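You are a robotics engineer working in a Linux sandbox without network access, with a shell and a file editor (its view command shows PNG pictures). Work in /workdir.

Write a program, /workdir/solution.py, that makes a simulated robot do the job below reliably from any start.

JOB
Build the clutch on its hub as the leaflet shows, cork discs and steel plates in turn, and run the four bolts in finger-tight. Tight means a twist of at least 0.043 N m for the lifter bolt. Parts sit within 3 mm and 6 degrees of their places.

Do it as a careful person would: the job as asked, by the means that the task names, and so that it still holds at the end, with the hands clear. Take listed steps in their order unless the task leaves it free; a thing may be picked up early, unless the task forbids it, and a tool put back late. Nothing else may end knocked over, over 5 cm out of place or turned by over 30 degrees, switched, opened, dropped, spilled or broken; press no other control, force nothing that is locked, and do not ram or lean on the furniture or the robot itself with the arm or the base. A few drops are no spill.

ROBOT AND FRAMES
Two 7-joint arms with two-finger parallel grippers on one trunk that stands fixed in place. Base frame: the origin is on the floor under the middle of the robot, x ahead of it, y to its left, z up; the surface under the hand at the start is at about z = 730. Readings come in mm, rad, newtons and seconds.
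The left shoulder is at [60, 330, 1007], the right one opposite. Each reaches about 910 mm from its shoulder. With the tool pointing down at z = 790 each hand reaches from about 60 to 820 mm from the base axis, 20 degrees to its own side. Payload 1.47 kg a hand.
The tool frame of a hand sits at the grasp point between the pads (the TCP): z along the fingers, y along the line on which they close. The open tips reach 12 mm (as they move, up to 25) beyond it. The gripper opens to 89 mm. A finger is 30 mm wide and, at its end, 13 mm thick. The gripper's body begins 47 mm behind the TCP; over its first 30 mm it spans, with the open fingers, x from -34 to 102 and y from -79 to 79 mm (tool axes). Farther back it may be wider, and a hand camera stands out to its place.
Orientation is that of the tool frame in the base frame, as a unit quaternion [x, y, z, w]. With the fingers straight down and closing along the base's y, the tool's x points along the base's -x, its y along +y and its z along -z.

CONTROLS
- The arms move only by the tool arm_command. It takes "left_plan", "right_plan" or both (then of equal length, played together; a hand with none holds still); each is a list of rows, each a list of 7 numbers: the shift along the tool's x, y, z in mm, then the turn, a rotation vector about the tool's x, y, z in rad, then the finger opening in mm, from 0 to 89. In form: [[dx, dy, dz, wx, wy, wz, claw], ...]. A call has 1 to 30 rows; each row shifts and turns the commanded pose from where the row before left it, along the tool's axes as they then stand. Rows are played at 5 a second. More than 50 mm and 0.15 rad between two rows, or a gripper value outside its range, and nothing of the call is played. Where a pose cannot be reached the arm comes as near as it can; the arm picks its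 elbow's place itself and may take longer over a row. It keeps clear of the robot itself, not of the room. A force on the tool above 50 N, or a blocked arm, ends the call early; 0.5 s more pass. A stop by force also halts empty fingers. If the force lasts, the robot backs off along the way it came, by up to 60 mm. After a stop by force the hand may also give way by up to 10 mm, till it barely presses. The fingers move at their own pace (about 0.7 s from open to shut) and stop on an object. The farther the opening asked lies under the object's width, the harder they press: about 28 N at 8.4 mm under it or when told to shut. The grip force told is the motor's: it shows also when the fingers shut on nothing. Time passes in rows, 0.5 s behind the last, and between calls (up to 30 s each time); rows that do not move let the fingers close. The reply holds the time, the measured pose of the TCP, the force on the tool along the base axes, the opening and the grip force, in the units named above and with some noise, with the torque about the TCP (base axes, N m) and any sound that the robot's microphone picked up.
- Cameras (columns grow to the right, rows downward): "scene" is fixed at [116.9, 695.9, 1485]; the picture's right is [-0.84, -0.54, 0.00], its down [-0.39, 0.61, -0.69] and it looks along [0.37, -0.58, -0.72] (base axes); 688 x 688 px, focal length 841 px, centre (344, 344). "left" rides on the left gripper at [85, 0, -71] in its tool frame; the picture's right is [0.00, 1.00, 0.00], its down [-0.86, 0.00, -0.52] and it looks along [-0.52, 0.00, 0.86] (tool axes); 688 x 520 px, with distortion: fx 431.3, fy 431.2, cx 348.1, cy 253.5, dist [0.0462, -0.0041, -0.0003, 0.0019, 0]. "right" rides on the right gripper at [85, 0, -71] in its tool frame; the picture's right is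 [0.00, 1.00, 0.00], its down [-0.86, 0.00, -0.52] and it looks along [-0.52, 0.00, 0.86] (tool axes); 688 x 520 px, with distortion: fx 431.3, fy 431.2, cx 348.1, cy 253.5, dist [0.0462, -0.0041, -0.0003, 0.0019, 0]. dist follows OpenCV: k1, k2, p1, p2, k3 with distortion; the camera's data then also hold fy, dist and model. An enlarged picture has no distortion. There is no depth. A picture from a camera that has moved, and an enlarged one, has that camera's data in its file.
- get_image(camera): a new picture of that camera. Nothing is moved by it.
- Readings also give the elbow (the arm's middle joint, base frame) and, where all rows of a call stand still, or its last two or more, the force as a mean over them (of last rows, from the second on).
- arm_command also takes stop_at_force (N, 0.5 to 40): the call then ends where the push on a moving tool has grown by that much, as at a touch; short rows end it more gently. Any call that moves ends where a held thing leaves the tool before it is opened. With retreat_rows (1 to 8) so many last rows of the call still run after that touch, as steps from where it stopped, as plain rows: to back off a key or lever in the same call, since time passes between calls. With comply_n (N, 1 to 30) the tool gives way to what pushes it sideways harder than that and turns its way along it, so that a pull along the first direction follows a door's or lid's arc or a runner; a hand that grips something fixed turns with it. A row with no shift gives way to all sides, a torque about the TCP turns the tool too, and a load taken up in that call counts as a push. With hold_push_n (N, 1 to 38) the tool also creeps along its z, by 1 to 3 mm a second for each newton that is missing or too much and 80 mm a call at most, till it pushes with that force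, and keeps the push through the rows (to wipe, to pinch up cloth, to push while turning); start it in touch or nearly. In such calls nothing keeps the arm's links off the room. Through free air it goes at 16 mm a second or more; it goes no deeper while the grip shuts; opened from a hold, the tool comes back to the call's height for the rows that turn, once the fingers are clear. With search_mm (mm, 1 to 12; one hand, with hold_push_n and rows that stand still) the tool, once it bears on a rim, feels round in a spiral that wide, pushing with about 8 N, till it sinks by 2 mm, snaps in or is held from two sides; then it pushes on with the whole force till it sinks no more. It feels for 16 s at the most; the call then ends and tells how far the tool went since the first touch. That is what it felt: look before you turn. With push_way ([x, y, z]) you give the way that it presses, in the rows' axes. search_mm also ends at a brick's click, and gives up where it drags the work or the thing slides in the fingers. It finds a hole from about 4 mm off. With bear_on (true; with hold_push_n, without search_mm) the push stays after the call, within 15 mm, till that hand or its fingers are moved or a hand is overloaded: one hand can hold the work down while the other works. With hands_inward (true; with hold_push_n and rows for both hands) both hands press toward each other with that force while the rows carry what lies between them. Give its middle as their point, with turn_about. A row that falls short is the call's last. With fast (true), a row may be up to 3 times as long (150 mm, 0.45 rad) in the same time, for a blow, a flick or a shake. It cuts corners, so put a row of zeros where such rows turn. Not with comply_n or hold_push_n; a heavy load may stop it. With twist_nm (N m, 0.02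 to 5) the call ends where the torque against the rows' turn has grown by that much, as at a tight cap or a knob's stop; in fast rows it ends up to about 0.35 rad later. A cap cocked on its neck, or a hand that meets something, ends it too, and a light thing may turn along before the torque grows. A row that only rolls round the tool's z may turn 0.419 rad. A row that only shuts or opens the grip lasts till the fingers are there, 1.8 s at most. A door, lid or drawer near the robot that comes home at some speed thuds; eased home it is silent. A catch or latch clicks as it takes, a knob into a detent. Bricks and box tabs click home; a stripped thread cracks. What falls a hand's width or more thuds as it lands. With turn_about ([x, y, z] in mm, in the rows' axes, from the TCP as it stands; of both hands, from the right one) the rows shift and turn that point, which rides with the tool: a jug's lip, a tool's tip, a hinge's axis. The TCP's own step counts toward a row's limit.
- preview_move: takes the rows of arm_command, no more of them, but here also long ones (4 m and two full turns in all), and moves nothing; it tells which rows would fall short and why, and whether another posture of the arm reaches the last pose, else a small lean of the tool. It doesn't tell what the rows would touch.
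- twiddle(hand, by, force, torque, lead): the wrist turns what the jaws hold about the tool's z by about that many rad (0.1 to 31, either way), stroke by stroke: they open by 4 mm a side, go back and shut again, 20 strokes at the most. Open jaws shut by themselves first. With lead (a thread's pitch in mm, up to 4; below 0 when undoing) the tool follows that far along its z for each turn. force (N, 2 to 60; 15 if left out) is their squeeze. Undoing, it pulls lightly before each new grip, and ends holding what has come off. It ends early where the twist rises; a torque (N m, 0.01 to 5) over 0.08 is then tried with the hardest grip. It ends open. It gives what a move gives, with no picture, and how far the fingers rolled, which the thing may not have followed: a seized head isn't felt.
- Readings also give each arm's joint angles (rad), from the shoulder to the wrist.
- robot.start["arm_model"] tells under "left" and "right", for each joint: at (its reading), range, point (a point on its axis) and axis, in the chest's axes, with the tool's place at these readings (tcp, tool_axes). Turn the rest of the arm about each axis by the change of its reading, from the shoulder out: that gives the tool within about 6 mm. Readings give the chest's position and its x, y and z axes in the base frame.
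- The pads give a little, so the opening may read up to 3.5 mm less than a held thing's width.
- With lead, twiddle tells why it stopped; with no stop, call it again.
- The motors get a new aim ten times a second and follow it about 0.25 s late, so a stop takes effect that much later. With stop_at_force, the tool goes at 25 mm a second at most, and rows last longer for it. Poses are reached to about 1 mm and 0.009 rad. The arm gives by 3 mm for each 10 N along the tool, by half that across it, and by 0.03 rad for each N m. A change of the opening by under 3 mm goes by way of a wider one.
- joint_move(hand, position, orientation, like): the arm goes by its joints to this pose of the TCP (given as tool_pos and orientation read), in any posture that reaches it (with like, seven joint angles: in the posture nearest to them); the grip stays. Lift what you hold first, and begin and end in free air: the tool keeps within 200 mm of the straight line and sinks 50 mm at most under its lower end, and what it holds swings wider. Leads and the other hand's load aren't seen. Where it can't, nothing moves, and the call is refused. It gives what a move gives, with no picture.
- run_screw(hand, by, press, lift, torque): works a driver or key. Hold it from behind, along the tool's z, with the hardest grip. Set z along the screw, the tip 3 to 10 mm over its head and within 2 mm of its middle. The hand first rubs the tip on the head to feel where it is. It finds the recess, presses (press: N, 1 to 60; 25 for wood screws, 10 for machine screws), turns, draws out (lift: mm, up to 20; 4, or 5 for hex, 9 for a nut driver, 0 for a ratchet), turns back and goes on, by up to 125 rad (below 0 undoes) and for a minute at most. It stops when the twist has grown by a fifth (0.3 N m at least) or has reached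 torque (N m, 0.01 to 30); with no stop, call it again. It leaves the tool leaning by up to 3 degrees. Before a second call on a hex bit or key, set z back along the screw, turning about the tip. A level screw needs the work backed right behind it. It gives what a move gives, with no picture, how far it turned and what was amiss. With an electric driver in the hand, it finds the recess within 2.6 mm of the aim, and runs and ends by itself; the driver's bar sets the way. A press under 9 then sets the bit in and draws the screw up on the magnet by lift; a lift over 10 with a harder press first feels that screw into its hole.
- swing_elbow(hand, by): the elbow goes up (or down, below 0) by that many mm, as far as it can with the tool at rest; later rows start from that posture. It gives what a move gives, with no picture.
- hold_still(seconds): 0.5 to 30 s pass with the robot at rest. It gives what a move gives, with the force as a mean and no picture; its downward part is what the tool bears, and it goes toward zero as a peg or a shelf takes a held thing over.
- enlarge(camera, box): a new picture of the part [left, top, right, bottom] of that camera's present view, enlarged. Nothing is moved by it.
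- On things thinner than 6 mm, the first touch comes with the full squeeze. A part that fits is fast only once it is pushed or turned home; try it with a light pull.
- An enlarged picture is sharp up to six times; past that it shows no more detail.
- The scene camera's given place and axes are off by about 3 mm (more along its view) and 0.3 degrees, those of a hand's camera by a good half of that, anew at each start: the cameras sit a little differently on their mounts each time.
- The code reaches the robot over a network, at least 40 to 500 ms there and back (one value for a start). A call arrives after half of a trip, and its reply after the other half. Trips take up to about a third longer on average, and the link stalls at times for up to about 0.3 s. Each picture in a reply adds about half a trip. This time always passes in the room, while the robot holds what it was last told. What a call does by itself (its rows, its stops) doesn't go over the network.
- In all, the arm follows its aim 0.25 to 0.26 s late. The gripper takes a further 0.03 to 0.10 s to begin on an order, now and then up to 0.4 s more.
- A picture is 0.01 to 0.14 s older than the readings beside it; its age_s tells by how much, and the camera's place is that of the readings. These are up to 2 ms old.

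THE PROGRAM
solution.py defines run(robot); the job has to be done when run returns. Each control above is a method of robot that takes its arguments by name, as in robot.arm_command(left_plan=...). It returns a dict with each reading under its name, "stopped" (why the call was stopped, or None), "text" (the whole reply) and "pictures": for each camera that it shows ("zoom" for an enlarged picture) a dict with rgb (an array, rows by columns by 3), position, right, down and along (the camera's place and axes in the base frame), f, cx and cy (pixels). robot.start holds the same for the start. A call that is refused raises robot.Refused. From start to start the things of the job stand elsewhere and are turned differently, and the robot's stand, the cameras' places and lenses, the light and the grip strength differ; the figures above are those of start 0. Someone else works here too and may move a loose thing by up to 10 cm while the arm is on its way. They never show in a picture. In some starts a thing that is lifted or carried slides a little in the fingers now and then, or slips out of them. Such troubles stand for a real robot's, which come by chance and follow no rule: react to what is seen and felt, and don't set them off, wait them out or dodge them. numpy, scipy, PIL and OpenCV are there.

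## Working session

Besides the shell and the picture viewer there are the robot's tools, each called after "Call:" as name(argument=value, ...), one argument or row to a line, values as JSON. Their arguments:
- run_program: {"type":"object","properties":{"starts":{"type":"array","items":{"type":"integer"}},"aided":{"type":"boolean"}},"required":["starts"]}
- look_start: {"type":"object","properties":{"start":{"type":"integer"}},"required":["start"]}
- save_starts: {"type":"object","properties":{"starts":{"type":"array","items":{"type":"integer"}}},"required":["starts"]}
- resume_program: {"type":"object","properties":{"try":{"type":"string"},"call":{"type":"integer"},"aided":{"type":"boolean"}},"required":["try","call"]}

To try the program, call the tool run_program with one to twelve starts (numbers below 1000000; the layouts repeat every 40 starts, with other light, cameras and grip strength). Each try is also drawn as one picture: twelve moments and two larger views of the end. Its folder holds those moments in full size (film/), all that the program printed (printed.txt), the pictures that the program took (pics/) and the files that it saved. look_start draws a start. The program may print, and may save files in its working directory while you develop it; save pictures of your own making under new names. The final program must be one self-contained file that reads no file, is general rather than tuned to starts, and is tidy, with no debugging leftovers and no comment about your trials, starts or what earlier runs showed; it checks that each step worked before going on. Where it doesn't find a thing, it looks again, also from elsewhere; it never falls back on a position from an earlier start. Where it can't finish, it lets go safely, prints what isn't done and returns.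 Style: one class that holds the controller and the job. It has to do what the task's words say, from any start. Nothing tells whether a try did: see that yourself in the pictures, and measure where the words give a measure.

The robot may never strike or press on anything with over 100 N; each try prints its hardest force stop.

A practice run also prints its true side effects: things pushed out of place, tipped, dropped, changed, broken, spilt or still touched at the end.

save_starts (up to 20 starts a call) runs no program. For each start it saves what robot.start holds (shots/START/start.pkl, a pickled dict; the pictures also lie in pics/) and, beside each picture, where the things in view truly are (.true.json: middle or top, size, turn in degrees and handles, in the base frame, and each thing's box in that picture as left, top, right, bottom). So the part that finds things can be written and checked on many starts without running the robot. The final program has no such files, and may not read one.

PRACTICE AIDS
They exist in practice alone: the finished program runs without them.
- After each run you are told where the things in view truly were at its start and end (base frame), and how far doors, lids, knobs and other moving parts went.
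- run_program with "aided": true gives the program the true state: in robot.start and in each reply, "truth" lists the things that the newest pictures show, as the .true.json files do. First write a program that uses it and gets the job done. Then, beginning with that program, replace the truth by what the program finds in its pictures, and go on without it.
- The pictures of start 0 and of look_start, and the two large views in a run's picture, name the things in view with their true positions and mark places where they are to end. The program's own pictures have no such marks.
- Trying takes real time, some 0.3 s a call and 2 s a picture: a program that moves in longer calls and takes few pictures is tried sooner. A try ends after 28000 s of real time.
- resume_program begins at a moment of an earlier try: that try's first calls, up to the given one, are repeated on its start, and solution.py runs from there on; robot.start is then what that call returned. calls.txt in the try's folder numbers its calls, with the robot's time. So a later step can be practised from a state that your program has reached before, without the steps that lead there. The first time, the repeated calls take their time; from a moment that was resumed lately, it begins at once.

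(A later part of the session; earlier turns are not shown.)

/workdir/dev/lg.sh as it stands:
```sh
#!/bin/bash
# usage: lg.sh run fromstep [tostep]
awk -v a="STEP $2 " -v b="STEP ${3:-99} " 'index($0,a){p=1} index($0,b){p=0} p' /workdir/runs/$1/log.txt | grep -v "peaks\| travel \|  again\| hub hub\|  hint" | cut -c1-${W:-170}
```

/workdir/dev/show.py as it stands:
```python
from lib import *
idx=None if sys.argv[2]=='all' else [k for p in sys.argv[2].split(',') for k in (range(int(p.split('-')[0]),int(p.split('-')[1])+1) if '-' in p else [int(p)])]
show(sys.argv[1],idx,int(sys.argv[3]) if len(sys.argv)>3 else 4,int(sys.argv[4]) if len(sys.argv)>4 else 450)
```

```bash
cd /workdir; W=170 dev/lg.sh 071_start191 13 | grep -v -E "hint|peaks|again|HEIGHT|  bolt|travel|  hub" | cut -c1-200 | head -120; grep -n -i "force" runs/071_start191/calls.txt | grep -i -v stop_at | head
```

```text
[639/295] STEP 13 bolt 1042.4 cpu 167 wall 1251 {'joint_move': 130.6, 'arm_command': 296.1, 'enlarge': 385.6, 'hold_still': 43.6}
[640/295] inspect right [ 509.9  -187.91  739.24] 250.0 (90, 75, 62)
[643/298] grip right bolt cost 0.2 room 7.7 final at [ 509.18 -189.03  747.59] tilt 0 below 3.5 width 10.5 clash -14.2 z [ 0.14 -0.22 -0.97]
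[649/300]   close in [0.58 0.19 0.94] depth 2.6 of 3.5 aside 0.6 push 1.0
[650/300]   shut 10.3 28.0 [-0.4, 0.8, -0.1]
[652/301]   load sc 0.80 slid [-0.32 -0.48  0.16 -0.14 -0.28 -0.93] opening 10.3 28.2
[652/301] turns [(19.7, 68.1), (19.7, 68.1), (19.8, 68.1), (19.9, 68.1)]
[652/301] carry right [ 447.31 -111.85  873.3 ]
[655/302]   load sc 0.74 slid [-0.05 -0.05  0.09  0.11  0.05 -0.13] opening 10.1 27.9
[655/302]   miss [ 1.21 -1.7  -0.34  0.17  0.    0.16] hub [-0.66  1.12  0.3 ] sc 0.70 F [0.1, 0.0, 0.5]
[657/303]   load sc 0.72 slid [-0.01 -0.03  0.04  0.13  0.07 -0.08] opening 10.1 28.1
[657/303]   miss [ 0.35 -0.73 -0.93  0.21 -0.07  0.2 ] hub [-1.28  1.04  0.29] sc 0.80 F [-0.3, 0.3, 0.4]
[659/304]   load sc 0.70 slid [-0.05 -0.03  0.02  0.09 -0.07 -0.1 ] opening 10.1 27.8
[659/304]   miss [ 0.4   0.63 -0.01  0.13  0.1   0.11] hub [-0.27  0.6   0.17] sc 0.66 F [0.8, 0.1, -0.3]
[660/304] arm_command STOP stopped in row 8 (right hand): touch
[660/304]   sank 9.2 of 8.5 [0.5, -0.5, 0.5]
[708/326] arm_command STOP stopped in row 20 (right hand): the torque grew by the amount asked
[712/327] arm_command STOP stopped in row 5 (right hand): the torque grew by the amount asked
[716/328] arm_command STOP stopped in row 5 (right hand): the torque grew by the amount asked
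[720/329] STEP 14 bolt 1268.6 cpu 178 wall 1509 {'joint_move': 134.3, 'arm_command': 487.7, 'enlarge': 434.2, 'hold_still': 43.6}
[722/329] inspect right [541.19 -29.51 744.77] 250.0 (90, 75, 62)
[725/332] grip right bolt cost 0.0 room 26.8 final at [541.78 -29.82 753.24] tilt 0 below 3.5 width 10.5 clash -14.0 z [ 0.26 -0.02 -0.97]
[730/334]   close in [ 0.51 -0.97 -0.02] depth 3.5 of 3.5 aside 0.9 push 0.0
[731/334]   shut 10.1 27.6 [-0.7, 0.3, -0.2]
[733/335]   load sc 0.74 slid [-0.06  0.17  0.08  2.04  0.08  0.37] opening 10.1 27.5
[733/335] turns [(19.8, 68.1), (19.8, 68.1), (19.8, 68.1), (19.8, 68.1)]
[733/335] carry right [ 418.64 -140.84  872.16]
[736/336]   load sc 0.70 slid [-0.02  0.01  0.06 -0.01  0.15  0.08] opening 10.1 28.0
[736/336]   miss [-1.33 -0.15 -0.72 -0.06 -0.15 -0.01] hub [0.87 1.04 0.13] sc 0.75 F [-0.4, 0.2, 0.9]
[738/337]   load sc 0.72 slid [-0.02 -0.08  0.04  0.14  0.02  0.12] opening 10.1 28.4
[738/337]   miss [-0.35 -1.04  0.33  0.1  -0.19 -0.06] hub [0.82 2.04 0.16] sc 0.72 F [-0.4, -0.2, 0.2]
[740/338]   load sc 0.74 slid [ 0.01 -0.    0.03 -0.01  0.12  0.12] opening 10.1 28.3
[740/338]   miss [ 0.32 -0.23 -1.33 -0.   -0.26 -0.13] hub [-0.01  1.03  0.17] sc 0.76 F [0.5, 0.5, -0.7]
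[741/338] arm_command STOP stopped in row 8 (right hand): touch
[741/338]   sank 7.9 of 8.5 [-0.1, 0.6, 0.3]
[771/351] arm_command STOP stopped in row 7 (right hand): the torque grew by the amount asked
[775/352] arm_command STOP stopped in row 6 (right hand): the torque grew by the amount asked
[779/353] arm_command STOP stopped in row 4 (right hand): the torque grew by the amount asked
[783/354] STEP 15 bolt 1422.4 cpu 186 wall 1685 {'joint_move': 139.3, 'arm_command': 610.7, 'enlarge': 472.8, 'hold_still': 43.6}
[785/354] inspect right [ 680.82 -165.98  740.83] 250.0 (90, 75, 62)
[787/356] grip right bolt cost 0.0 room 4.7 final at [ 681.48 -165.29  747.79] tilt 0 below 3.5 width 10.5 clash -14.3 z [ 0.24  0.09 -0.97]
[792/358]   close in [-0.99 -1.09  0.59] depth 2.9 of 3.5 aside 0.7 push -0.3
[793/358]   shut 10.3 27.5 [0.3, 0.2, 0.1]
[795/359]   load sc 0.67 slid [-0.22 -0.12  0.17  2.04  0.1   0.46] opening 10.3 28.0
[795/359] turns [(19.9, 68.1), (19.9, 68.1), (19.9, 68.1), (20.0, 68.1)]
[795/359] carry right [ 416.64 -108.8   872.92]
[798/360]   load sc 0.70 slid [ 0.05 -0.1   0.11  0.39  0.43  0.15] opening 10.3 27.9
[798/360]   miss [-0.26 -0.58 -0.11  0.36 -0.24  0.06] hub [-0.59  0.85  0.17] sc 0.70 F [0.0, -0.5, -0.2]
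[799/360] arm_command STOP stopped in row 8 (right hand): touch
[799/360]   sank 8.8 of 8.5 [0.4, 1.4, -0.7]
[823/369] inspect right [ 414.04 -109.69  730.  ] 330 (90, 75, 62)
[827/372] inspect right [ 413.54 -110.14  816.33] 250.0 (90, 75, 62)
[830/375] grip right bolt cost 0.0 room 5.5 final at [ 415.13 -110.59  823.6 ] tilt 8 below 3.5 width 10.5 clash -90.1 z [ 0.11 -0.07 -0.99]
[835/377]   close in [-1.23  0.4   1.03] depth 2.7 of 3.5 aside 0.1 push -0.5
[836/377]   shut 10.0 27.2 [0.0, -0.1, 0.3]
[837/377] arm_command STOP stopped in row 6 (right hand): the held thing left the tool
[841/377] inspect right [ 415.25 -110.82  813.55] 250.0 (90, 75, 62)
[844/380] grip right bolt cost 0.4 room 4.6 final at [ 414.74 -110.71  821.97] tilt 8 below 3.5 width 10.5 clash -86.4 z [-0.05 -0.24 -0.97]
[849/382]   close in [ 0.81 -1.54 -0.05] depth 3.4 of 3.5 aside 0.3 push -0.8
[850/382]   shut 10.3 28.0 [-2.4, -1.5, 1.5]
[851/382] arm_command STOP stopped in row 5 (right hand): the held thing left the tool
[855/382] inspect right [ 414.52 -110.04  813.8 ] 250.0 (90, 75, 62)
[858/385] grip right bolt cost 1.5 room 4.0 final at [ 415.43 -110.37  820.86] tilt 8 below 3.5 width 10.5 clash -85.2 z [-0.27  0.23 -0.93]
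[863/387]   close in [ 0.37 -0.54  0.23] depth 3.2 of 3.5 aside 0.0 push 0.2
[864/387]   shut 10.5 27.8 [-1.7, -0.9, 0.0]
[865/387] arm_command STOP stopped in row 6 (right hand): the held thing left the tool
[869/387] inspect right [ 414.51 -110.22  813.02] 250.0 (90, 75, 62)
[872/390] grip right bolt cost 3.0 room 2.3 final at [ 416.1  -110.43  820.04] tilt 7 below 3.5 width 10.5 clash -85.5 z [ 0.1   0.17 -0.98]
[877/392]   close in [-0.5   0.77  0.18] depth 3.4 of 3.5 aside 0.9 push -1.2
[878/392]   shut 10.5 27.8 [1.0, -2.3, -0.4]
[879/392] arm_command STOP stopped in row 6 (right hand): the held thing left the tool
[883/392] inspect right [ 414.24 -110.12  813.63] 250.0 (90, 75, 62)
[886/395] grip right bolt cost 2.8 room 2.5 final at [ 415.25 -110.1   820.27] tilt 6 below 3.5 width 10.5 clash -85.1 z [ 0.01  0.25 -0.97]
[891/397]   close in [-1.21 -1.17  0.45] depth 3.2 of 3.5 aside 0.6 push 0.5
[892/397]   shut 11.6 28.0 [0.3, -0.6, 0.8]
[893/397] arm_command STOP stopped in row 6 (right hand): the held thing left the tool
[897/397] inspect right [ 415.08 -110.01  812.74] 250.0 (90, 75, 62)
[900/400] grip right bolt cost 3.0 room 4.7 final at [ 415.26 -110.03  820.37] tilt 6 below 3.5 width 10.5 clash -86.6 z [-0.54  0.23 -0.81]
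[905/402]   close in [ 0.89 -0.46 -0.42] depth 3.8 of 3.5 aside 0.0 push 0.1
[906/402]   shut 11.2 27.9 [0.2, 0.2, 0.3]
[907/402] arm_command STOP stopped in row 6 (right hand): the held thing left the tool
[911/402] inspect right [ 414.06 -109.86  813.22] 250.0 (90, 75, 62)
[914/405] grip right bolt cost 3.3 room 5.6 final at [ 415.78 -109.8   819.79] tilt 5 below 3.5 width 10.5 clash -85.8 z [ 0.3  -0.32 -0.9 ]
[919/407]   close in [ 0.66 -0.13 -0.18] depth 3.6 of 3.5 aside 0.3 push 0.9
[920/407]   shut 10.4 28.1 [-1.6, -1.1, 1.7]
[921/407] arm_command STOP stopped in row 5 (right hand): the held thing left the tool
[925/407] inspect right [ 414.41 -109.74  812.88] 250.0 (90, 75, 62)
[928/410] grip right bolt cost 3.6 room 4.5 final at [ 415.79 -109.66  819.63] tilt 5 below 3.5 width 10.5 clash -86.0 z [ 0.58 -0.14 -0.8 ]
[933/412]   close in [-0.9   0.57  0.45] depth 3.1 of 3.5 aside 0.4 push -0.5
[934/412]   shut 11.8 27.9 [0.6, -2.0, 0.6]
[935/412] arm_command STOP stopped in row 6 (right hand): the held thing left the tool
[939/412] inspect right [ 414.33 -110.38  811.73] 250.0 (90, 75, 62)
[942/415] grip right bolt cost 3.8 room 5.0 final at [ 414.71 -109.73  819.17] tilt 4 below 3.5 width 10.5 clash -85.0 z [ 0.17 -0.64 -0.75]
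[947/417]   close in [-1.19  1.12  0.04] depth 3.5 of 3.5 aside 0.8 push 0.7
[948/417]   shut 10.2 27.9 [0.7, 0.8, 0.2]
[949/417] arm_command STOP stopped in row 6 (right hand): the held thing left the tool
[953/417] inspect right [ 415.7  -110.12  811.5 ] 250.0 (90, 75, 62)
[956/420] grip right bolt cost 2.9 room 2.4 final at [ 415.7  -110.34  819.26] tilt 1 below 3.5 width 10.5 clash -85.5 z [-0.04  0.26 -0.97]
[961/422]   close in [ 0.02  1.05 -1.1 ] depth 4.6 of 3.5 aside 0.1 push -0.5
[962/422]   shut 10.7 27.8 [-1.0, 0.2, 0.0]
[963/422] arm_command STOP stopped in row 6 (right hand): the held thing left the tool
[967/422] inspect right [ 415.42 -111.06  812.63] 250.0 (90, 75, 62)
[970/425] grip left bolt cost 4.5 room 2.0 final at [ 415.57 -110.5   819.32] tilt 1 below 3.5 width 10.5 clash -85.7 z [-0.17 -0.19 -0.97]
[976/427]   close in [-0.26  0.54  0.29] depth 3.2 of 3.5 aside 0.5 push 0.1
[977/427]   shut 11.8 27.6 [1.3, -0.7, -0.7]
[978/427] arm_command STOP stopped in row 6 (left hand): the held thing left the tool
[982/427] inspect right [ 415.92 -109.27  812.2 ] 250.0 (90, 75, 62)
[985/430] grip right bolt cost 3.8 room 3.2 final at [ 414.69 -109.65  819.31] tilt 0 below 3.5 width 10.5 clash -85.9 z [-0.05 -0.25 -0.97]
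[990/432]   close in [-0.4   0.54  0.62] depth 2.9 of 3.5 aside 0.5 push 1.6
[991/432]   shut 11.9 28.1 [1.3, 0.6, -0.2]
[995/432] inspect right [ 415.22 -108.97  813.15] 250.0 (90, 75, 62)
[998/435] grip right bolt cost 4.0 room 4.1 final at [ 414.9  -110.33  819.92] tilt 0 below 3.5 width 10.5 clash -82.0 z [ 0.05 -0.16 -0.99]
[1003/437]   close in [-0.28 -1.13 -1.08] depth 4.6 of 3.5 aside 0.6 push -1.1
[1004/437]   shut 10.1 27.8 [0.8, 1.3, 1.6]
[1005/437] arm_command STOP stopped in row 6 (right hand): the held thing left the tool
[1009/437] inspect right [ 415.55 -110.91  813.52] 250.0 (90, 75, 62)
[1012/440] grip left bolt cost 5.0 room 3.6 final at [ 414.97 -109.8   820.22] tilt 0 below 3.5 width 10.5 clash -86.7 z [-0.25 -0.09 -0.97]
[1018/442]   close in [-0.27  0.69  0.38] depth 3.1 of 3.5 aside 0.7 push -0.2
[1019/442]   shut 11.8 27.8 [0.7, -2.8, 0.6]
[1020/442] arm_command STOP stopped in row 5 (left hand): the held thing left the tool
```

```bash
cd /workdir; awk -F'[][/]' '$2>=796 && $2<=830' runs/071_start191/log.txt | cut -c1-200 | head -50; echo; awk -F'[][/]' '$2>=1020' runs/071_start191/log.txt | grep -v -E "hint|peaks|again|  hub|travel|inspect" | cut -c1-170 | tail -50; grep -n -i "50 N\|above" runs/071_start191/calls.txt | head -3
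```

```text
[798/360]   load sc 0.70 slid [ 0.05 -0.1   0.11  0.39  0.43  0.15] opening 10.3 27.9
[798/360]   miss [-0.26 -0.58 -0.11  0.36 -0.24  0.06] hub [-0.59  0.85  0.17] sc 0.70 F [0.0, -0.5, -0.2]
[799/360] arm_command STOP stopped in row 8 (right hand): touch
[799/360]   sank 8.8 of 8.5 [0.4, 1.4, -0.7]
[802/360] travel right 0 [ 415.13 -110.    857.21] [ 32.  -1.  -0. 137.  -0.  44.   9.]
[804/361]   bolt bolt [ 415.47 -109.07  806.08] tilt 1.0 yaw -14.4 sc 0.56 [-14.79  14.44  67.97] hub sc 0.75
[804/361] HEIGHT 68.0 hex -14.4 [-0.16  0.68 -9.51] 1454.9
[806/362]   bolt bolt [ 415.63 -110.22  805.86] tilt 1.5 yaw -15.0 sc 0.67 [-14.84  14.61  67.71] hub sc 0.75
[806/362] HEIGHT 67.7 hex -15.0 [ 0.6  -0.16 -1.36] 1457.5
[808/363]   bolt bolt [ 414.74 -109.07  805.77] tilt 1.6 yaw -38.5 sc 0.64 [-14.86  14.78  67.67] hub sc 0.71
[808/363] HEIGHT 67.7 hex 21.5 [-0.23  1.45 -0.71] 1465.9
[810/364]   bolt bolt [ 415.5  -108.99  805.4 ] tilt 1.9 yaw -50.9 sc 0.65 [-14.82  14.77  67.3 ] hub sc 0.74
[810/364] HEIGHT 67.3 hex 9.1 [-0.01  0.13 -0.51] 1473.9
[812/365]   bolt bolt [ 415.05 -110.31  805.01] tilt 1.2 yaw -80.5 sc 0.63 [-14.79  14.69  66.84] hub sc 0.67
[812/365] HEIGHT 66.8 hex -20.5 [-0.4  -0.46 -0.32] 1482.0
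[814/366]   bolt bolt [ 415.2  -109.93  804.41] tilt 1.7 yaw -108.8 sc 0.58 [-14.77  14.61  66.23] hub sc 0.73
[814/366] HEIGHT 66.2 hex 11.2 [-0.1   0.13 -1.02] 1490.2
[816/367]   bolt bolt [ 415.25 -110.4   804.09] tilt 1.4 yaw -113.7 sc 0.60 [-14.75  14.53  65.98] hub sc 0.70
[816/367] HEIGHT 66.0 hex 6.3 [-0.16 -0.43 -0.84] 1498.5
[818/368]   bolt bolt [ 415.39 -109.83  803.73] tilt 1.2 yaw -84.5 sc 0.62 [-14.77  14.59  65.7 ] hub sc 0.71
[818/368] HEIGHT 65.7 hex -24.5 [ 0.75 -0.32 -0.99] 1507.1
[820/369]   bolt bolt [ 415.17 -109.11  806.75] tilt 10.6 yaw 17.9 sc 0.56 [-15.11  14.98  68.7 ] hub sc 0.67
[821/369] travel right 0 [ 362.95 -109.2   963.05] [ 42. -30.  -0. 151. -21.  44.  56.]
[823/369] inspect right [ 414.04 -109.69  730.  ] 330 (90, 75, 62)
[825/371]   hub hub [ 429.98 -123.65  738.64] tilt 0.1 yaw 0.1 sc 0.42
[826/372]   again bolt [ 411.99 -110.43  806.26] tilt 8.9 yaw 18.0 sc 0.55 moved [-3.14 -0.43 -0.44]
[826/372] peaks []
[826/372] travel right 0 [ 362.45 -109.65  969.38] [ 43. -31.  -0. 150. -21.  46.  55.]
[827/372] inspect right [ 413.54 -110.14  816.33] 250.0 (90, 75, 62)
[829/374]   hub hub [ 428.73 -125.54  741.11] tilt 0.0 yaw 0.2 sc 0.56
[830/375]   again bolt [ 412.45 -110.82  805.3 ] tilt 8.4 yaw 18.2 sc 0.49 moved [ 0.46 -0.39 -0.96]
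[830/375] peaks []
[830/375] grip right bolt cost 0.0 room 5.5 final at [ 415.13 -110.59  823.6 ] tilt 8 below 3.5 width 10.5 clash -90.1 z [ 0.11 -0.07 -0.99]

[1075/462]   shut 11.2 28.0 [3.3, 0.2, 0.1]
[1076/462] arm_command STOP stopped in row 6 (right hand): the held thing left the tool
[1083/465] grip right bolt cost 6.4 room 2.9 final at [ 414.56 -109.04  819.73] tilt 0 below 3.5 width 10.5 clash -81.8 z [ 0.17  0.02 -0.99]
[1088/467]   close in [-1.07  0.63  0.02] depth 3.5 of 3.5 aside 0.7 push -0.3
[1089/467]   shut 11.5 28.0 [-0.1, -2.5, 1.7]
[1090/467] arm_command STOP stopped in row 6 (right hand): the held thing left the tool
[1097/470] grip left bolt cost 6.7 room 3.2 final at [ 414.88 -110.26  819.37] tilt 0 below 3.5 width 10.5 clash -86.4 z [ 0.43  0.51 -0.74]
[1103/472]   close in [-0.03  0.77 -0.36] depth 3.9 of 3.5 aside 0.5 push -0.5
[1104/472]   shut 10.5 27.9 [1.2, -0.9, 0.6]
[1105/472] arm_command STOP stopped in row 6 (left hand): the held thing left the tool
[1112/475] grip right bolt cost 7.0 room 5.1 final at [ 415.38 -108.53  819.08] tilt 0 below 3.5 width 10.5 clash -85.9 z [-0.45  0.21 -0.87]
[1117/477]   close in [-0.1   0.34  0.46] depth 3.0 of 3.5 aside 0.3 push 0.2
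[1118/477]   shut 11.0 28.1 [-0.8, -0.2, 0.4]
[1119/477] arm_command STOP stopped in row 6 (right hand): the held thing left the tool
[1126/480] grip right bolt cost 7.2 room 2.6 final at [ 415.5  -110.1   819.29] tilt 0 below 3.5 width 10.5 clash -85.8 z [ 0.21  0.15 -0.97]
[1131/482]   close in [-1.68  0.34 -0.16] depth 3.7 of 3.5 aside 1.3 push 1.1
[1132/482]   shut 9.9 27.8 [0.7, -3.3, 0.6]
[1133/482] arm_command STOP stopped in row 6 (right hand): the held thing left the tool
[1140/485] grip right bolt cost 7.2 room 3.0 final at [ 415.6  -110.15  819.47] tilt 0 below 3.5 width 10.5 clash -86.5 z [ 0.11  0.66 -0.74]
[1145/487]   close in [ 0.98  0.97 -0.29] depth 3.8 of 3.5 aside 0.8 push 0.2
[1146/487]   shut 10.1 27.9 [-2.2, 2.0, 1.8]
[1147/487] arm_command STOP stopped in row 6 (right hand): the held thing left the tool
[1154/490] grip right bolt cost 7.5 room 4.0 final at [ 416.   -110.15  818.4 ] tilt 0 below 3.5 width 10.5 clash -85.2 z [ 0.39 -0.32 -0.87]
[1159/492]   close in [-0.19  1.02 -0.08] depth 3.6 of 3.5 aside 0.7 push -1.2
[1160/492]   shut 10.0 28.4 [-1.6, -2.9, 0.0]
[1161/492] arm_command STOP stopped in row 6 (right hand): the held thing left the tool
[1168/495] grip right bolt cost 7.8 room 4.0 final at [ 415.71 -109.51  818.73] tilt 0 below 3.5 width 10.5 clash -85.8 z [-0.24  0.63 -0.74]
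[1174/497]   close in [-0.66  0.98 -0.38] depth 3.9 of 3.5 aside 0.3 push -0.1
[1175/497]   shut 11.5 28.0 [0.3, 0.7, 2.9]
[1176/497] arm_command STOP stopped in row 5 (right hand): the force on the tool passed its limit at 50 N 
[1183/500] grip right bolt cost 7.9 room 5.6 final at [ 415.36 -109.15  819.16] tilt 0 below 3.5 width 10.5 clash -86.2 z [ 0.23 -0.63 -0.74]
[1189/502]   close in [ 0.09  0.94 -0.03] depth 3.5 of 3.5 aside 0.4 push -1.4
[1190/502]   shut 9.7 28.3 [-0.8, -1.6, 1.2]
[1191/502] arm_command STOP stopped in row 6 (right hand): the held thing left the tool
[1198/505] grip left bolt cost 7.8 room 3.0 final at [ 415.18 -109.83  819.34] tilt 0 below 3.5 width 10.5 clash -86.4 z [-0.28 -0.61 -0.74]
[1204/507]   close in [ 1.2   0.68 -0.55] depth 4.1 of 3.5 aside 0.8 push -0.8
[1205/507]   shut 10.7 27.8 [-2.7, 0.7, 0.6]
[1206/507] arm_command STOP stopped in row 6 (left hand): the held thing left the tool
[1213/510] grip left bolt cost 8.6 room 2.3 final at [ 415.33 -110.17  818.72] tilt 0 below 3.5 width 10.5 clash -85.7 z [-0.55 -0.39 -0.74]
[1219/512]   close in [-0.53  0.57  0.07] depth 3.4 of 3.5 aside 0.8 push 0.5
[1220/512]   shut 11.8 28.0 [1.3, -2.2, -0.2]
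[1221/512] arm_command STOP stopped in row 6 (left hand): the held thing left the tool
[1228/515] grip right bolt cost 8.3 room 2.8 final at [ 413.62 -110.21  818.37] tilt 0 below 3.5 width 10.5 clash -85.0 z [-0.04 -0.25 -0.97]
[1233/517]   close in [ 1.15 -0.4  -0.34] depth 3.8 of 3.5 aside 1.2 push -0.2
[1234/517]   shut 10.2 27.7 [-3.2, 0.4, 0.0]
[1235/517] arm_command STOP stopped in row 6 (right hand): the held thing left the tool
[1242/520] grip left bolt cost 7.9 room 3.1 final at [ 415.25 -109.95  819.49] tilt 0 below 3.5 width 10.5 clash -86.5 z [-0.67 -0.06 -0.74]
[1248/522]   close in [-0.49 -0.2  -0.06] depth 3.6 of 3.5 aside 0.2 push 0.1
[1249/522]   shut 11.6 28.4 [-0.3, 0.7, 0.1]
[1250/522] arm_command STOP stopped in row 6 (left hand): the held thing left the tool
```

```bash
cd /workdir/dev; timeout 100 python3 show.py 071_start161 125,126,127,128,142,143 3 460
```

```text
(no output)
```

View /workdir/view/a.png

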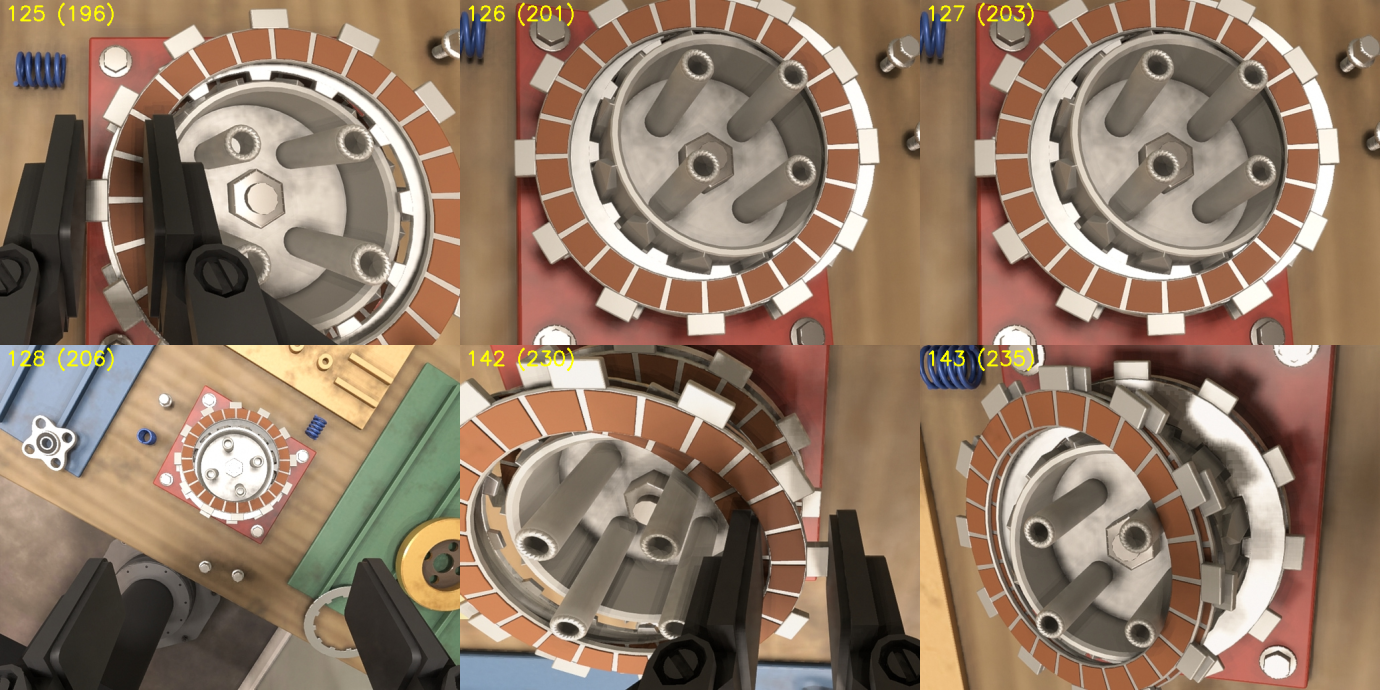

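```bash
cd /workdir/dev; timeout 100 python3 show.py 071_start191 367,368,369,375,380,422 3 460; sed -n '818,822p' ../runs/071_start191/calls.txt | cut -c1-400
```

```text
818 1507.4 s enlarge
819 1515.1 s arm_command
820 1515.4 s enlarge
821 1518.0 s arm_command
822 1520.0 s joint_move
```

View /workdir/view/a.png

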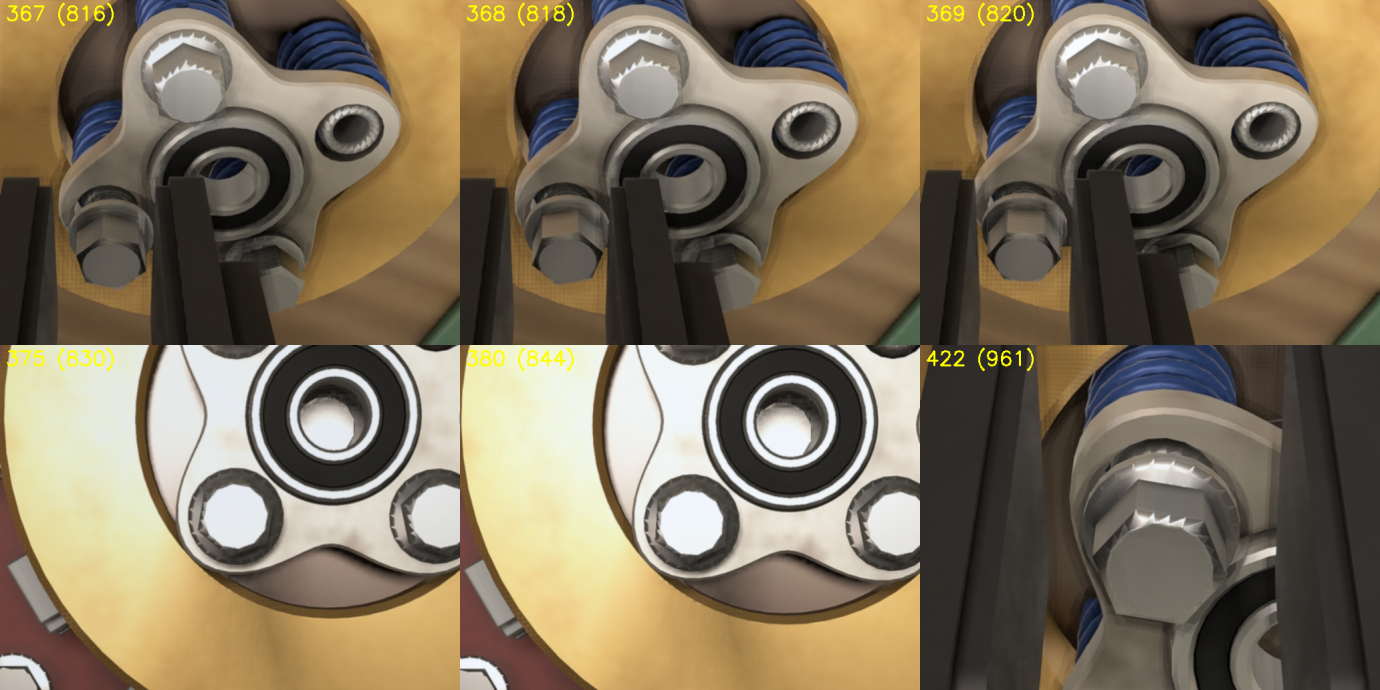

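```bash
cd /workdir; W=170 dev/lg.sh 071_start174 12 | grep -E "STEP|RESULT|MISFIT|sank|LOST|miss " | cut -c1-170 | head -40; grep -h "RESULT star" runs/06[5-9]*/log.txt runs/07*/log.txt | awk '{print $0}' | sed -E 's/.*sc ([0-9.]+) \[ *([-0-9.]+) +([-0-9.]+) +([-0-9.]+) *\].*/\4/' | sort -n | tr '\n' ' '; ls runs/071_start174 runs/071_start174/film
```

```text
[653/298] STEP 12 star 897.3 cpu 188 wall 1244 {'joint_move': 144.2, 'arm_command': 256.8, 'enlarge': 378.8, 'hold_still': 31.8}
[697/319] LOST star [ 486.14 -131.11  849.24] rel [ 56.54  -6.33 111.24]
[726/334] LOST star [ 500.64 -134.53  851.98] rel [ 71.03  -9.75 113.98]
[752/348]   miss [-0.4  -0.2  -0.4  -0.09  0.25  0.17] hub [-0.15  0.38  0.28] sc 0.61 F [0.2, 0.3, 0.0]
[754/348] arm_command STOP stopped in row 2 (right hand): it sank and bears again, or is held from two sides
[754/348] the right tool went since the first touch: [-1.0, -1.8, -2.0] | stopped in row 2 (right hand): it sank and bears again, or is held from two sides; the commanded
[754/348]   sank 4.6 of 5.0 [0.5, 0.9, 1.0]
[759/349] RESULT star [ 429.78 -126.11  806.14] tilt 0.5 yaw -0.2 sc 0.55 [-0.05 -0.81 67.24] for [ 0.   0.  68.2] hub 0.55
[759/349] STEP 13 bolt 1018.4 cpu 208 wall 1414 {'joint_move': 159.7, 'arm_command': 322.9, 'enlarge': 440.0, 'hold_still': 31.8}
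[776/357]   miss [-0.88  0.31 -0.25 -0.03 -0.    0.13] hub [ 0.15 -0.91  0.1 ] sc 0.56 F [0.0, 0.1, 0.6]
[778/358]   miss [ 0.08  0.35 -0.15 -0.03  0.06  0.03] hub [ 0.24 -0.96  0.11] sc 0.56 F [-0.6, 0.2, -0.1]
[779/358]   sank 8.8 of 8.5 [0.4, 0.3, -0.2]
[817/374] STEP 14 bolt 1162.8 cpu 216 wall 1543 {'joint_move': 164.5, 'arm_command': 405.9, 'enlarge': 472.8, 'hold_still': 31.8}
[833/381]   miss [ 0.34 -1.33  0.32 -0.09 -0.21 -0.07] hub [-0.17  0.55  0.08] sc 0.59 F [0.8, -0.2, -1.1]
[835/382]   miss [ 0.2  -0.2  -0.33  0.06 -0.35 -0.04] hub [-0.32  0.41  0.11] sc 0.61 F [0.6, 0.4, 0.0]
[836/382]   sank 8.0 of 8.5 [1.7, -1.1, 0.6]
[870/395] STEP 15 bolt 1278.1 cpu 223 wall 1670 {'joint_move': 169.7, 'arm_command': 490.5, 'enlarge': 502.8, 'hold_still': 31.8}
[886/402]   miss [-0.38  1.23 -0.94 -0.26 -0.15 -0.12] hub [ 0.6  -0.85  0.11] sc 0.43 F [-0.7, 0.1, 0.1]
[888/403]   miss [-0.4   0.25 -0.34 -0.08 -0.23 -0.2 ] hub [ 1.28 -0.83  0.11] sc 0.47 F [-0.2, 0.8, 0.4]
[889/403]   sank 8.2 of 8.5 [1.2, -0.3, -0.2]
[927/419] STEP 16 bolt 1419.2 cpu 231 wall 1805 {'joint_move': 172.7, 'arm_command': 578.8, 'enlarge': 533.5, 'hold_still': 31.8}
[942/425]   miss [ 0.98 -0.88  0.43 -0.28 -0.18 -0.13] hub [-0.82 -0.49  0.02] sc 0.40 F [0.2, 1.0, 0.5]
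[944/426]   miss [-0.02  0.57 -0.24 -0.21 -0.17  0.11] hub [-0.52  0.15  0.05] sc 0.49 F [0.0, 0.3, -0.6]
[945/426]   sank 7.7 of 8.5 [0.6, -0.1, 0.2]
62.19 66.41 66.59 66.77 66.93 66.95 66.96 67.11 67.14 67.16 67.22 67.24 67.28 67.29 67.31 67.31 67.36 67.39 67.41 67.41 67.42 67.45 67.45 67.49 67.53 67.53 67.56 67.59 67.6 67.65 67.67 67.67 67.68 67.74 67.78 67.82 67.85 67.97 68.05 71.13 runs/071_start174:
calls.txt
film
film.png
log.txt
pics
printed.txt
solution.py
states.pk
views.pk

runs/071_start174/film:
00_0s.png
01_63s.png
02_101s.png
03_169s.png
04_243s.png
05_382s.png
06_535s.png
07_774s.png
08_910s.png
09_1126s.png
10_1317s.png
11_1578s.png
```

```bash
cd /workdir; grep -E "^\S+ +bolt bolt" runs/0[5-7]*/log.txt | awk '{for(i=1;i<=NF;i++) if($i=="tilt" && $(i+1)>6) print}' | cut -c1-190 | head -30; echo; grep -E "RESULT" runs/0[6-7]*/log.txt | awk '{for(i=1;i<=NF;i++) if($i=="sc" && $(i+1)<0.45) print}' | cut -c1-190 | head -40
```

```text
runs/064_start126/log.txt:[770/356]   bolt bolt [514.7  -11.06 801.87] tilt 6.3 yaw -110.0 sc 0.36 [-14.68  14.19  63.8 ] hub sc 0.59
runs/068_start106/log.txt:[672/289]   bolt bolt [314.87 -10.39 802.28] tilt 7.3 yaw -78.1 sc 0.43 [-14.31  14.49  64.09] hub sc 0.83
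runs/068_start106/log.txt:[674/290]   bolt bolt [313.71 -10.36 802.92] tilt 9.7 yaw -78.5 sc 0.44 [-14.87  14.93  64.5 ] hub sc 0.80
runs/068_start106/log.txt:[676/291]   bolt bolt [314.34 -11.55 801.63] tilt 12.2 yaw -65.6 sc 0.36 [-14.66  14.73  63.22] hub sc 0.76
runs/070_start169/log.txt:[907/389]   bolt bolt [414.33 -10.83 807.33] tilt 29.0 yaw -49.7 sc 0.51 [-14.76  14.44  69.16] hub sc 0.59
runs/071_start191/log.txt:[820/369]   bolt bolt [ 415.17 -109.11  806.75] tilt 10.6 yaw 17.9 sc 0.56 [-15.11  14.98  68.7 ] hub sc 0.67

runs/068_start118/log.txt:[545/251] RESULT star [330.4  -24.86 801.87] tilt 6.5 yaw -0.8 sc 0.40 [ 0.32 -0.21 62.19] for [ 0.   0.  68.2] hub 0.56
runs/071_start161/log.txt:[201/126] RESULT cork [530.09 -25.   777.36] tilt 8.7 yaw -92.3 sc 0.32 [ 0.08 -0.86 38.63] for [ 0.    0.   30.24] hub 0.65
runs/071_start161/log.txt:[203/127] RESULT cork [530.14 -25.   777.45] tilt 8.8 yaw -92.3 sc 0.31 [ 0.13 -0.86 38.67] for [ 0.    0.   30.24] hub 0.64
runs/071_start161/log.txt:[235/143] RESULT cork [531.23 -26.49 788.95] tilt 4.1 yaw -90.9 sc 0.33 [ 1.05 -1.9  49.14] for [ 0.    0.   30.24] hub 0.63
runs/071_start161/log.txt:[237/144] RESULT cork [530.7  -26.42 789.92] tilt 5.6 yaw -91.3 sc 0.34 [ 0.52 -1.81 50.13] for [ 0.    0.   30.24] hub 0.61
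runs/071_start161/log.txt:[288/168] RESULT cork [528.97 -25.45 768.24] tilt 1.0 yaw -62.2 sc 0.00 [-0.25 -0.59 28.88] for [ 0.    0.   30.24] hub 0.62
runs/071_start161/log.txt:[290/169] RESULT cork [528.96 -25.5  768.31] tilt 1.0 yaw -62.2 sc 0.00 [-0.27 -0.63 28.96] for [ 0.    0.   30.24] hub 0.62
```

```bash
cd /workdir/dev; timeout 100 python3 show.py 071_start174 349,360,373,394,418,440 3 460; W=170 ./lg.sh 071_start174 13 | grep -E "STEP|HEIGHT" | awk '{printf "%s %s %s | ", $1,$2,$3}' | cut -c1-1800
```

```text
[759/349] STEP 13 | [784/359] HEIGHT 67.6 | [786/360] HEIGHT 66.9 | [788/361] HEIGHT 66.5 | [790/362] HEIGHT 66.3 | [792/363] HEIGHT 65.7 | [794/364] HEIGHT 65.4 | [796/365] HEIGHT 64.7 | [798/366] HEIGHT 64.0 | [800/367] HEIGHT 63.6 | [802/368] HEIGHT 63.4 | [804/369] HEIGHT 61.9 | [806/370] HEIGHT 62.6 | [808/371] HEIGHT 62.4 | [810/372] HEIGHT 61.9 | [812/373] HEIGHT 60.8 | [816/374] HEIGHT 61.0 | [817/374] STEP 14 | [841/383] HEIGHT 68.6 | [843/384] HEIGHT 68.7 | [845/385] HEIGHT 67.8 | [847/386] HEIGHT 67.6 | [849/387] HEIGHT 65.5 | [851/388] HEIGHT 66.1 | [853/389] HEIGHT 65.7 | [855/390] HEIGHT 64.6 | [857/391] HEIGHT 63.9 | [859/392] HEIGHT 61.9 | [861/393] HEIGHT 62.7 | [865/394] HEIGHT 62.3 | [869/395] HEIGHT 62.9 | [870/395] STEP 15 | [894/404] HEIGHT 68.2 | [896/405] HEIGHT 68.7 | [898/406] HEIGHT 68.3 | [900/407] HEIGHT 67.8 | [902/408] HEIGHT 65.6 | [904/409] HEIGHT 64.7 | [906/410] HEIGHT 64.7 | [908/411] HEIGHT 64.0 | [910/412] HEIGHT 63.8 | [912/413] HEIGHT 63.6 | [914/414] HEIGHT 62.9 | [916/415] HEIGHT 62.4 | [918/416] HEIGHT 62.0 | [920/417] HEIGHT 61.4 | [922/418] HEIGHT 60.8 | [926/419] HEIGHT 60.8 | [927/419] STEP 16 | [951/427] HEIGHT 68.7 | [953/428] HEIGHT 68.7 | [955/429] HEIGHT 68.1 | [957/430] HEIGHT 67.7 | [959/431] HEIGHT 67.1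 | [961/432] HEIGHT 66.8 | [963/433] HEIGHT 66.3 | [965/434] HEIGHT 65.8 | [967/435] HEIGHT 66.0 | [969/436] HEIGHT 65.6 | [971/437] HEIGHT 65.1 | [975/438] HEIGHT 65.3 | [977/439] HEIGHT 64.9 | [979/440] HEIGHT 64.6 | [981/441] HEIGHT 63.9 | [983/442] HEIGHT 63.5 | [987/443] HEIGHT 62.9 | [991/444] HEIGHT 62.9 | [995/445] HEIGHT 62.5 | 
```

View /workdir/view/a.png

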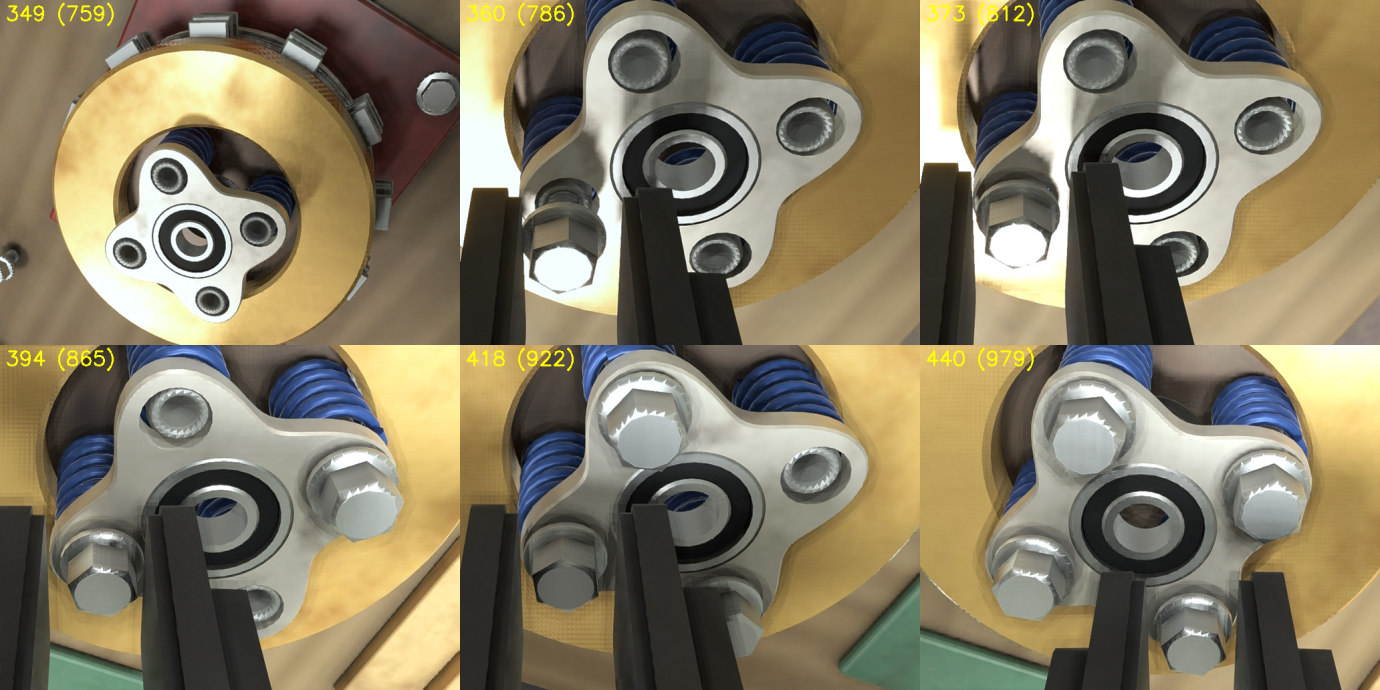

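```bash
cd /workdir/dev; timeout 100 python3 show.py 071_start174 374,381,382,383,384,386,387,390,392 3 460; awk -F'[][/]' '$2>=806 && $2<=870' ../runs/071_start174/log.txt | grep -v -E "hint|peaks|again|  hub|travel|inspect|  bolt" | cut -c1-150
```

```text
[806/370] HEIGHT 62.6 hex -24.6 [-0.95  0.41 -1.64] 1133.2
[808/371] HEIGHT 62.4 hex -19.9 [ 0.23  0.42 -0.33] 1141.2
[810/372] HEIGHT 61.9 hex -20.8 [-0.23  0.51 -0.69] 1148.9
[812/373] HEIGHT 60.8 hex 14.7 [ 0.39 -0.69 -0.37] 1157.1
[813/373] arm_command STOP stopped in row 4 (right hand): the torque grew by the amount asked
[816/374] HEIGHT 61.0 hex 15.0 [ 0.83 -1.6  -0.54] 1161.4
[817/374] STEP 14 bolt 1162.8 cpu 216 wall 1543 {'joint_move': 164.5, 'arm_command': 405.9, 'enlarge': 472.8, 'hold_still': 31.8}
[822/377] grip right bolt cost 0.3 room 16.4 final at [500.46 -22.01 746.93] tilt 0 below 3.5 width 10.5 clash -13.5 z [ 0.16 -0.21 -0.97]
[827/379]   close in [-0.81  0.41  0.28] depth 3.2 of 3.5 aside 0.4 push 0.9
[828/379]   shut 10.1 27.7 [0.5, 1.4, -0.3]
[830/380]   load sc 0.76 slid [-0.26  0.03 -0.03  1.02 -0.38  0.04] opening 10.1 28.0
[830/380] turns [(19.8, 68.1), (19.8, 68.1), (19.9, 68.1), (20.0, 68.1)]
[830/380] carry right [ 416.67 -140.39  872.44]
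[833/381]   load sc 0.80 slid [ 0.08 -0.01  0.04 -0.    0.29  0.08] opening 10.1 27.8
[833/381]   miss [ 0.34 -1.33  0.32 -0.09 -0.21 -0.07] hub [-0.17  0.55  0.08] sc 0.59 F [0.8, -0.2, -1.1]
[835/382]   load sc 0.76 slid [ 0.07 -0.06 -0.01  0.2   0.18  0.05] opening 10.1 27.6
[835/382]   miss [ 0.2  -0.2  -0.33  0.06 -0.35 -0.04] hub [-0.32  0.41  0.11] sc 0.61 F [0.6, 0.4, 0.0]
[836/382]   sank 8.0 of 8.5 [1.7, -1.1, 0.6]
[841/383] HEIGHT 68.6 hex -0.9 [-0.31  0.28 -9.48] 1191.7
[843/384] HEIGHT 68.7 hex -0.3 [-0.66  0.27 -1.43] 1193.8
[845/385] HEIGHT 67.8 hex 28.0 [ 0.1   0.15 -0.77] 1201.6
[847/386] HEIGHT 67.6 hex 27.9 [-0.11 -0.49 -0.35] 1209.5
[849/387] HEIGHT 65.5 hex 27.6 [ 0.49 -1.95 -0.41] 1217.5
[851/388] HEIGHT 66.1 hex 28.3 [-0.18  0.   -0.43] 1225.2
[853/389] HEIGHT 65.7 hex 27.8 [-0.17  1.01  0.31] 1233.5
[855/390] HEIGHT 64.6 hex 28.1 [ 0.79 -0.17 -0.  ] 1241.5
[857/391] HEIGHT 63.9 hex 28.1 [-0.2   0.44 -0.67] 1249.4
[859/392] HEIGHT 61.9 hex 28.3 [ 0.64 -0.31 -0.86] 1257.5
[861/393] HEIGHT 62.7 hex 27.5 [-0.87 -0.31 -0.48] 1265.4
[862/393] arm_command STOP stopped in row 5 (right hand): the torque grew by the amount asked
[865/394] HEIGHT 62.3 hex -21.8 [ 0.43  0.18 -0.32] 1271.2
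[866/394] arm_command STOP stopped in row 5 (right hand): the torque grew by the amount asked
[869/395] HEIGHT 62.9 hex -21.6 [-0.87 -0.55  2.12] 1276.7
[870/395] STEP 15 bolt 1278.1 cpu 223 wall 1670 {'joint_move': 169.7, 'arm_command': 490.5, 'enlarge': 502.8, 'hold_still': 31.8}
```

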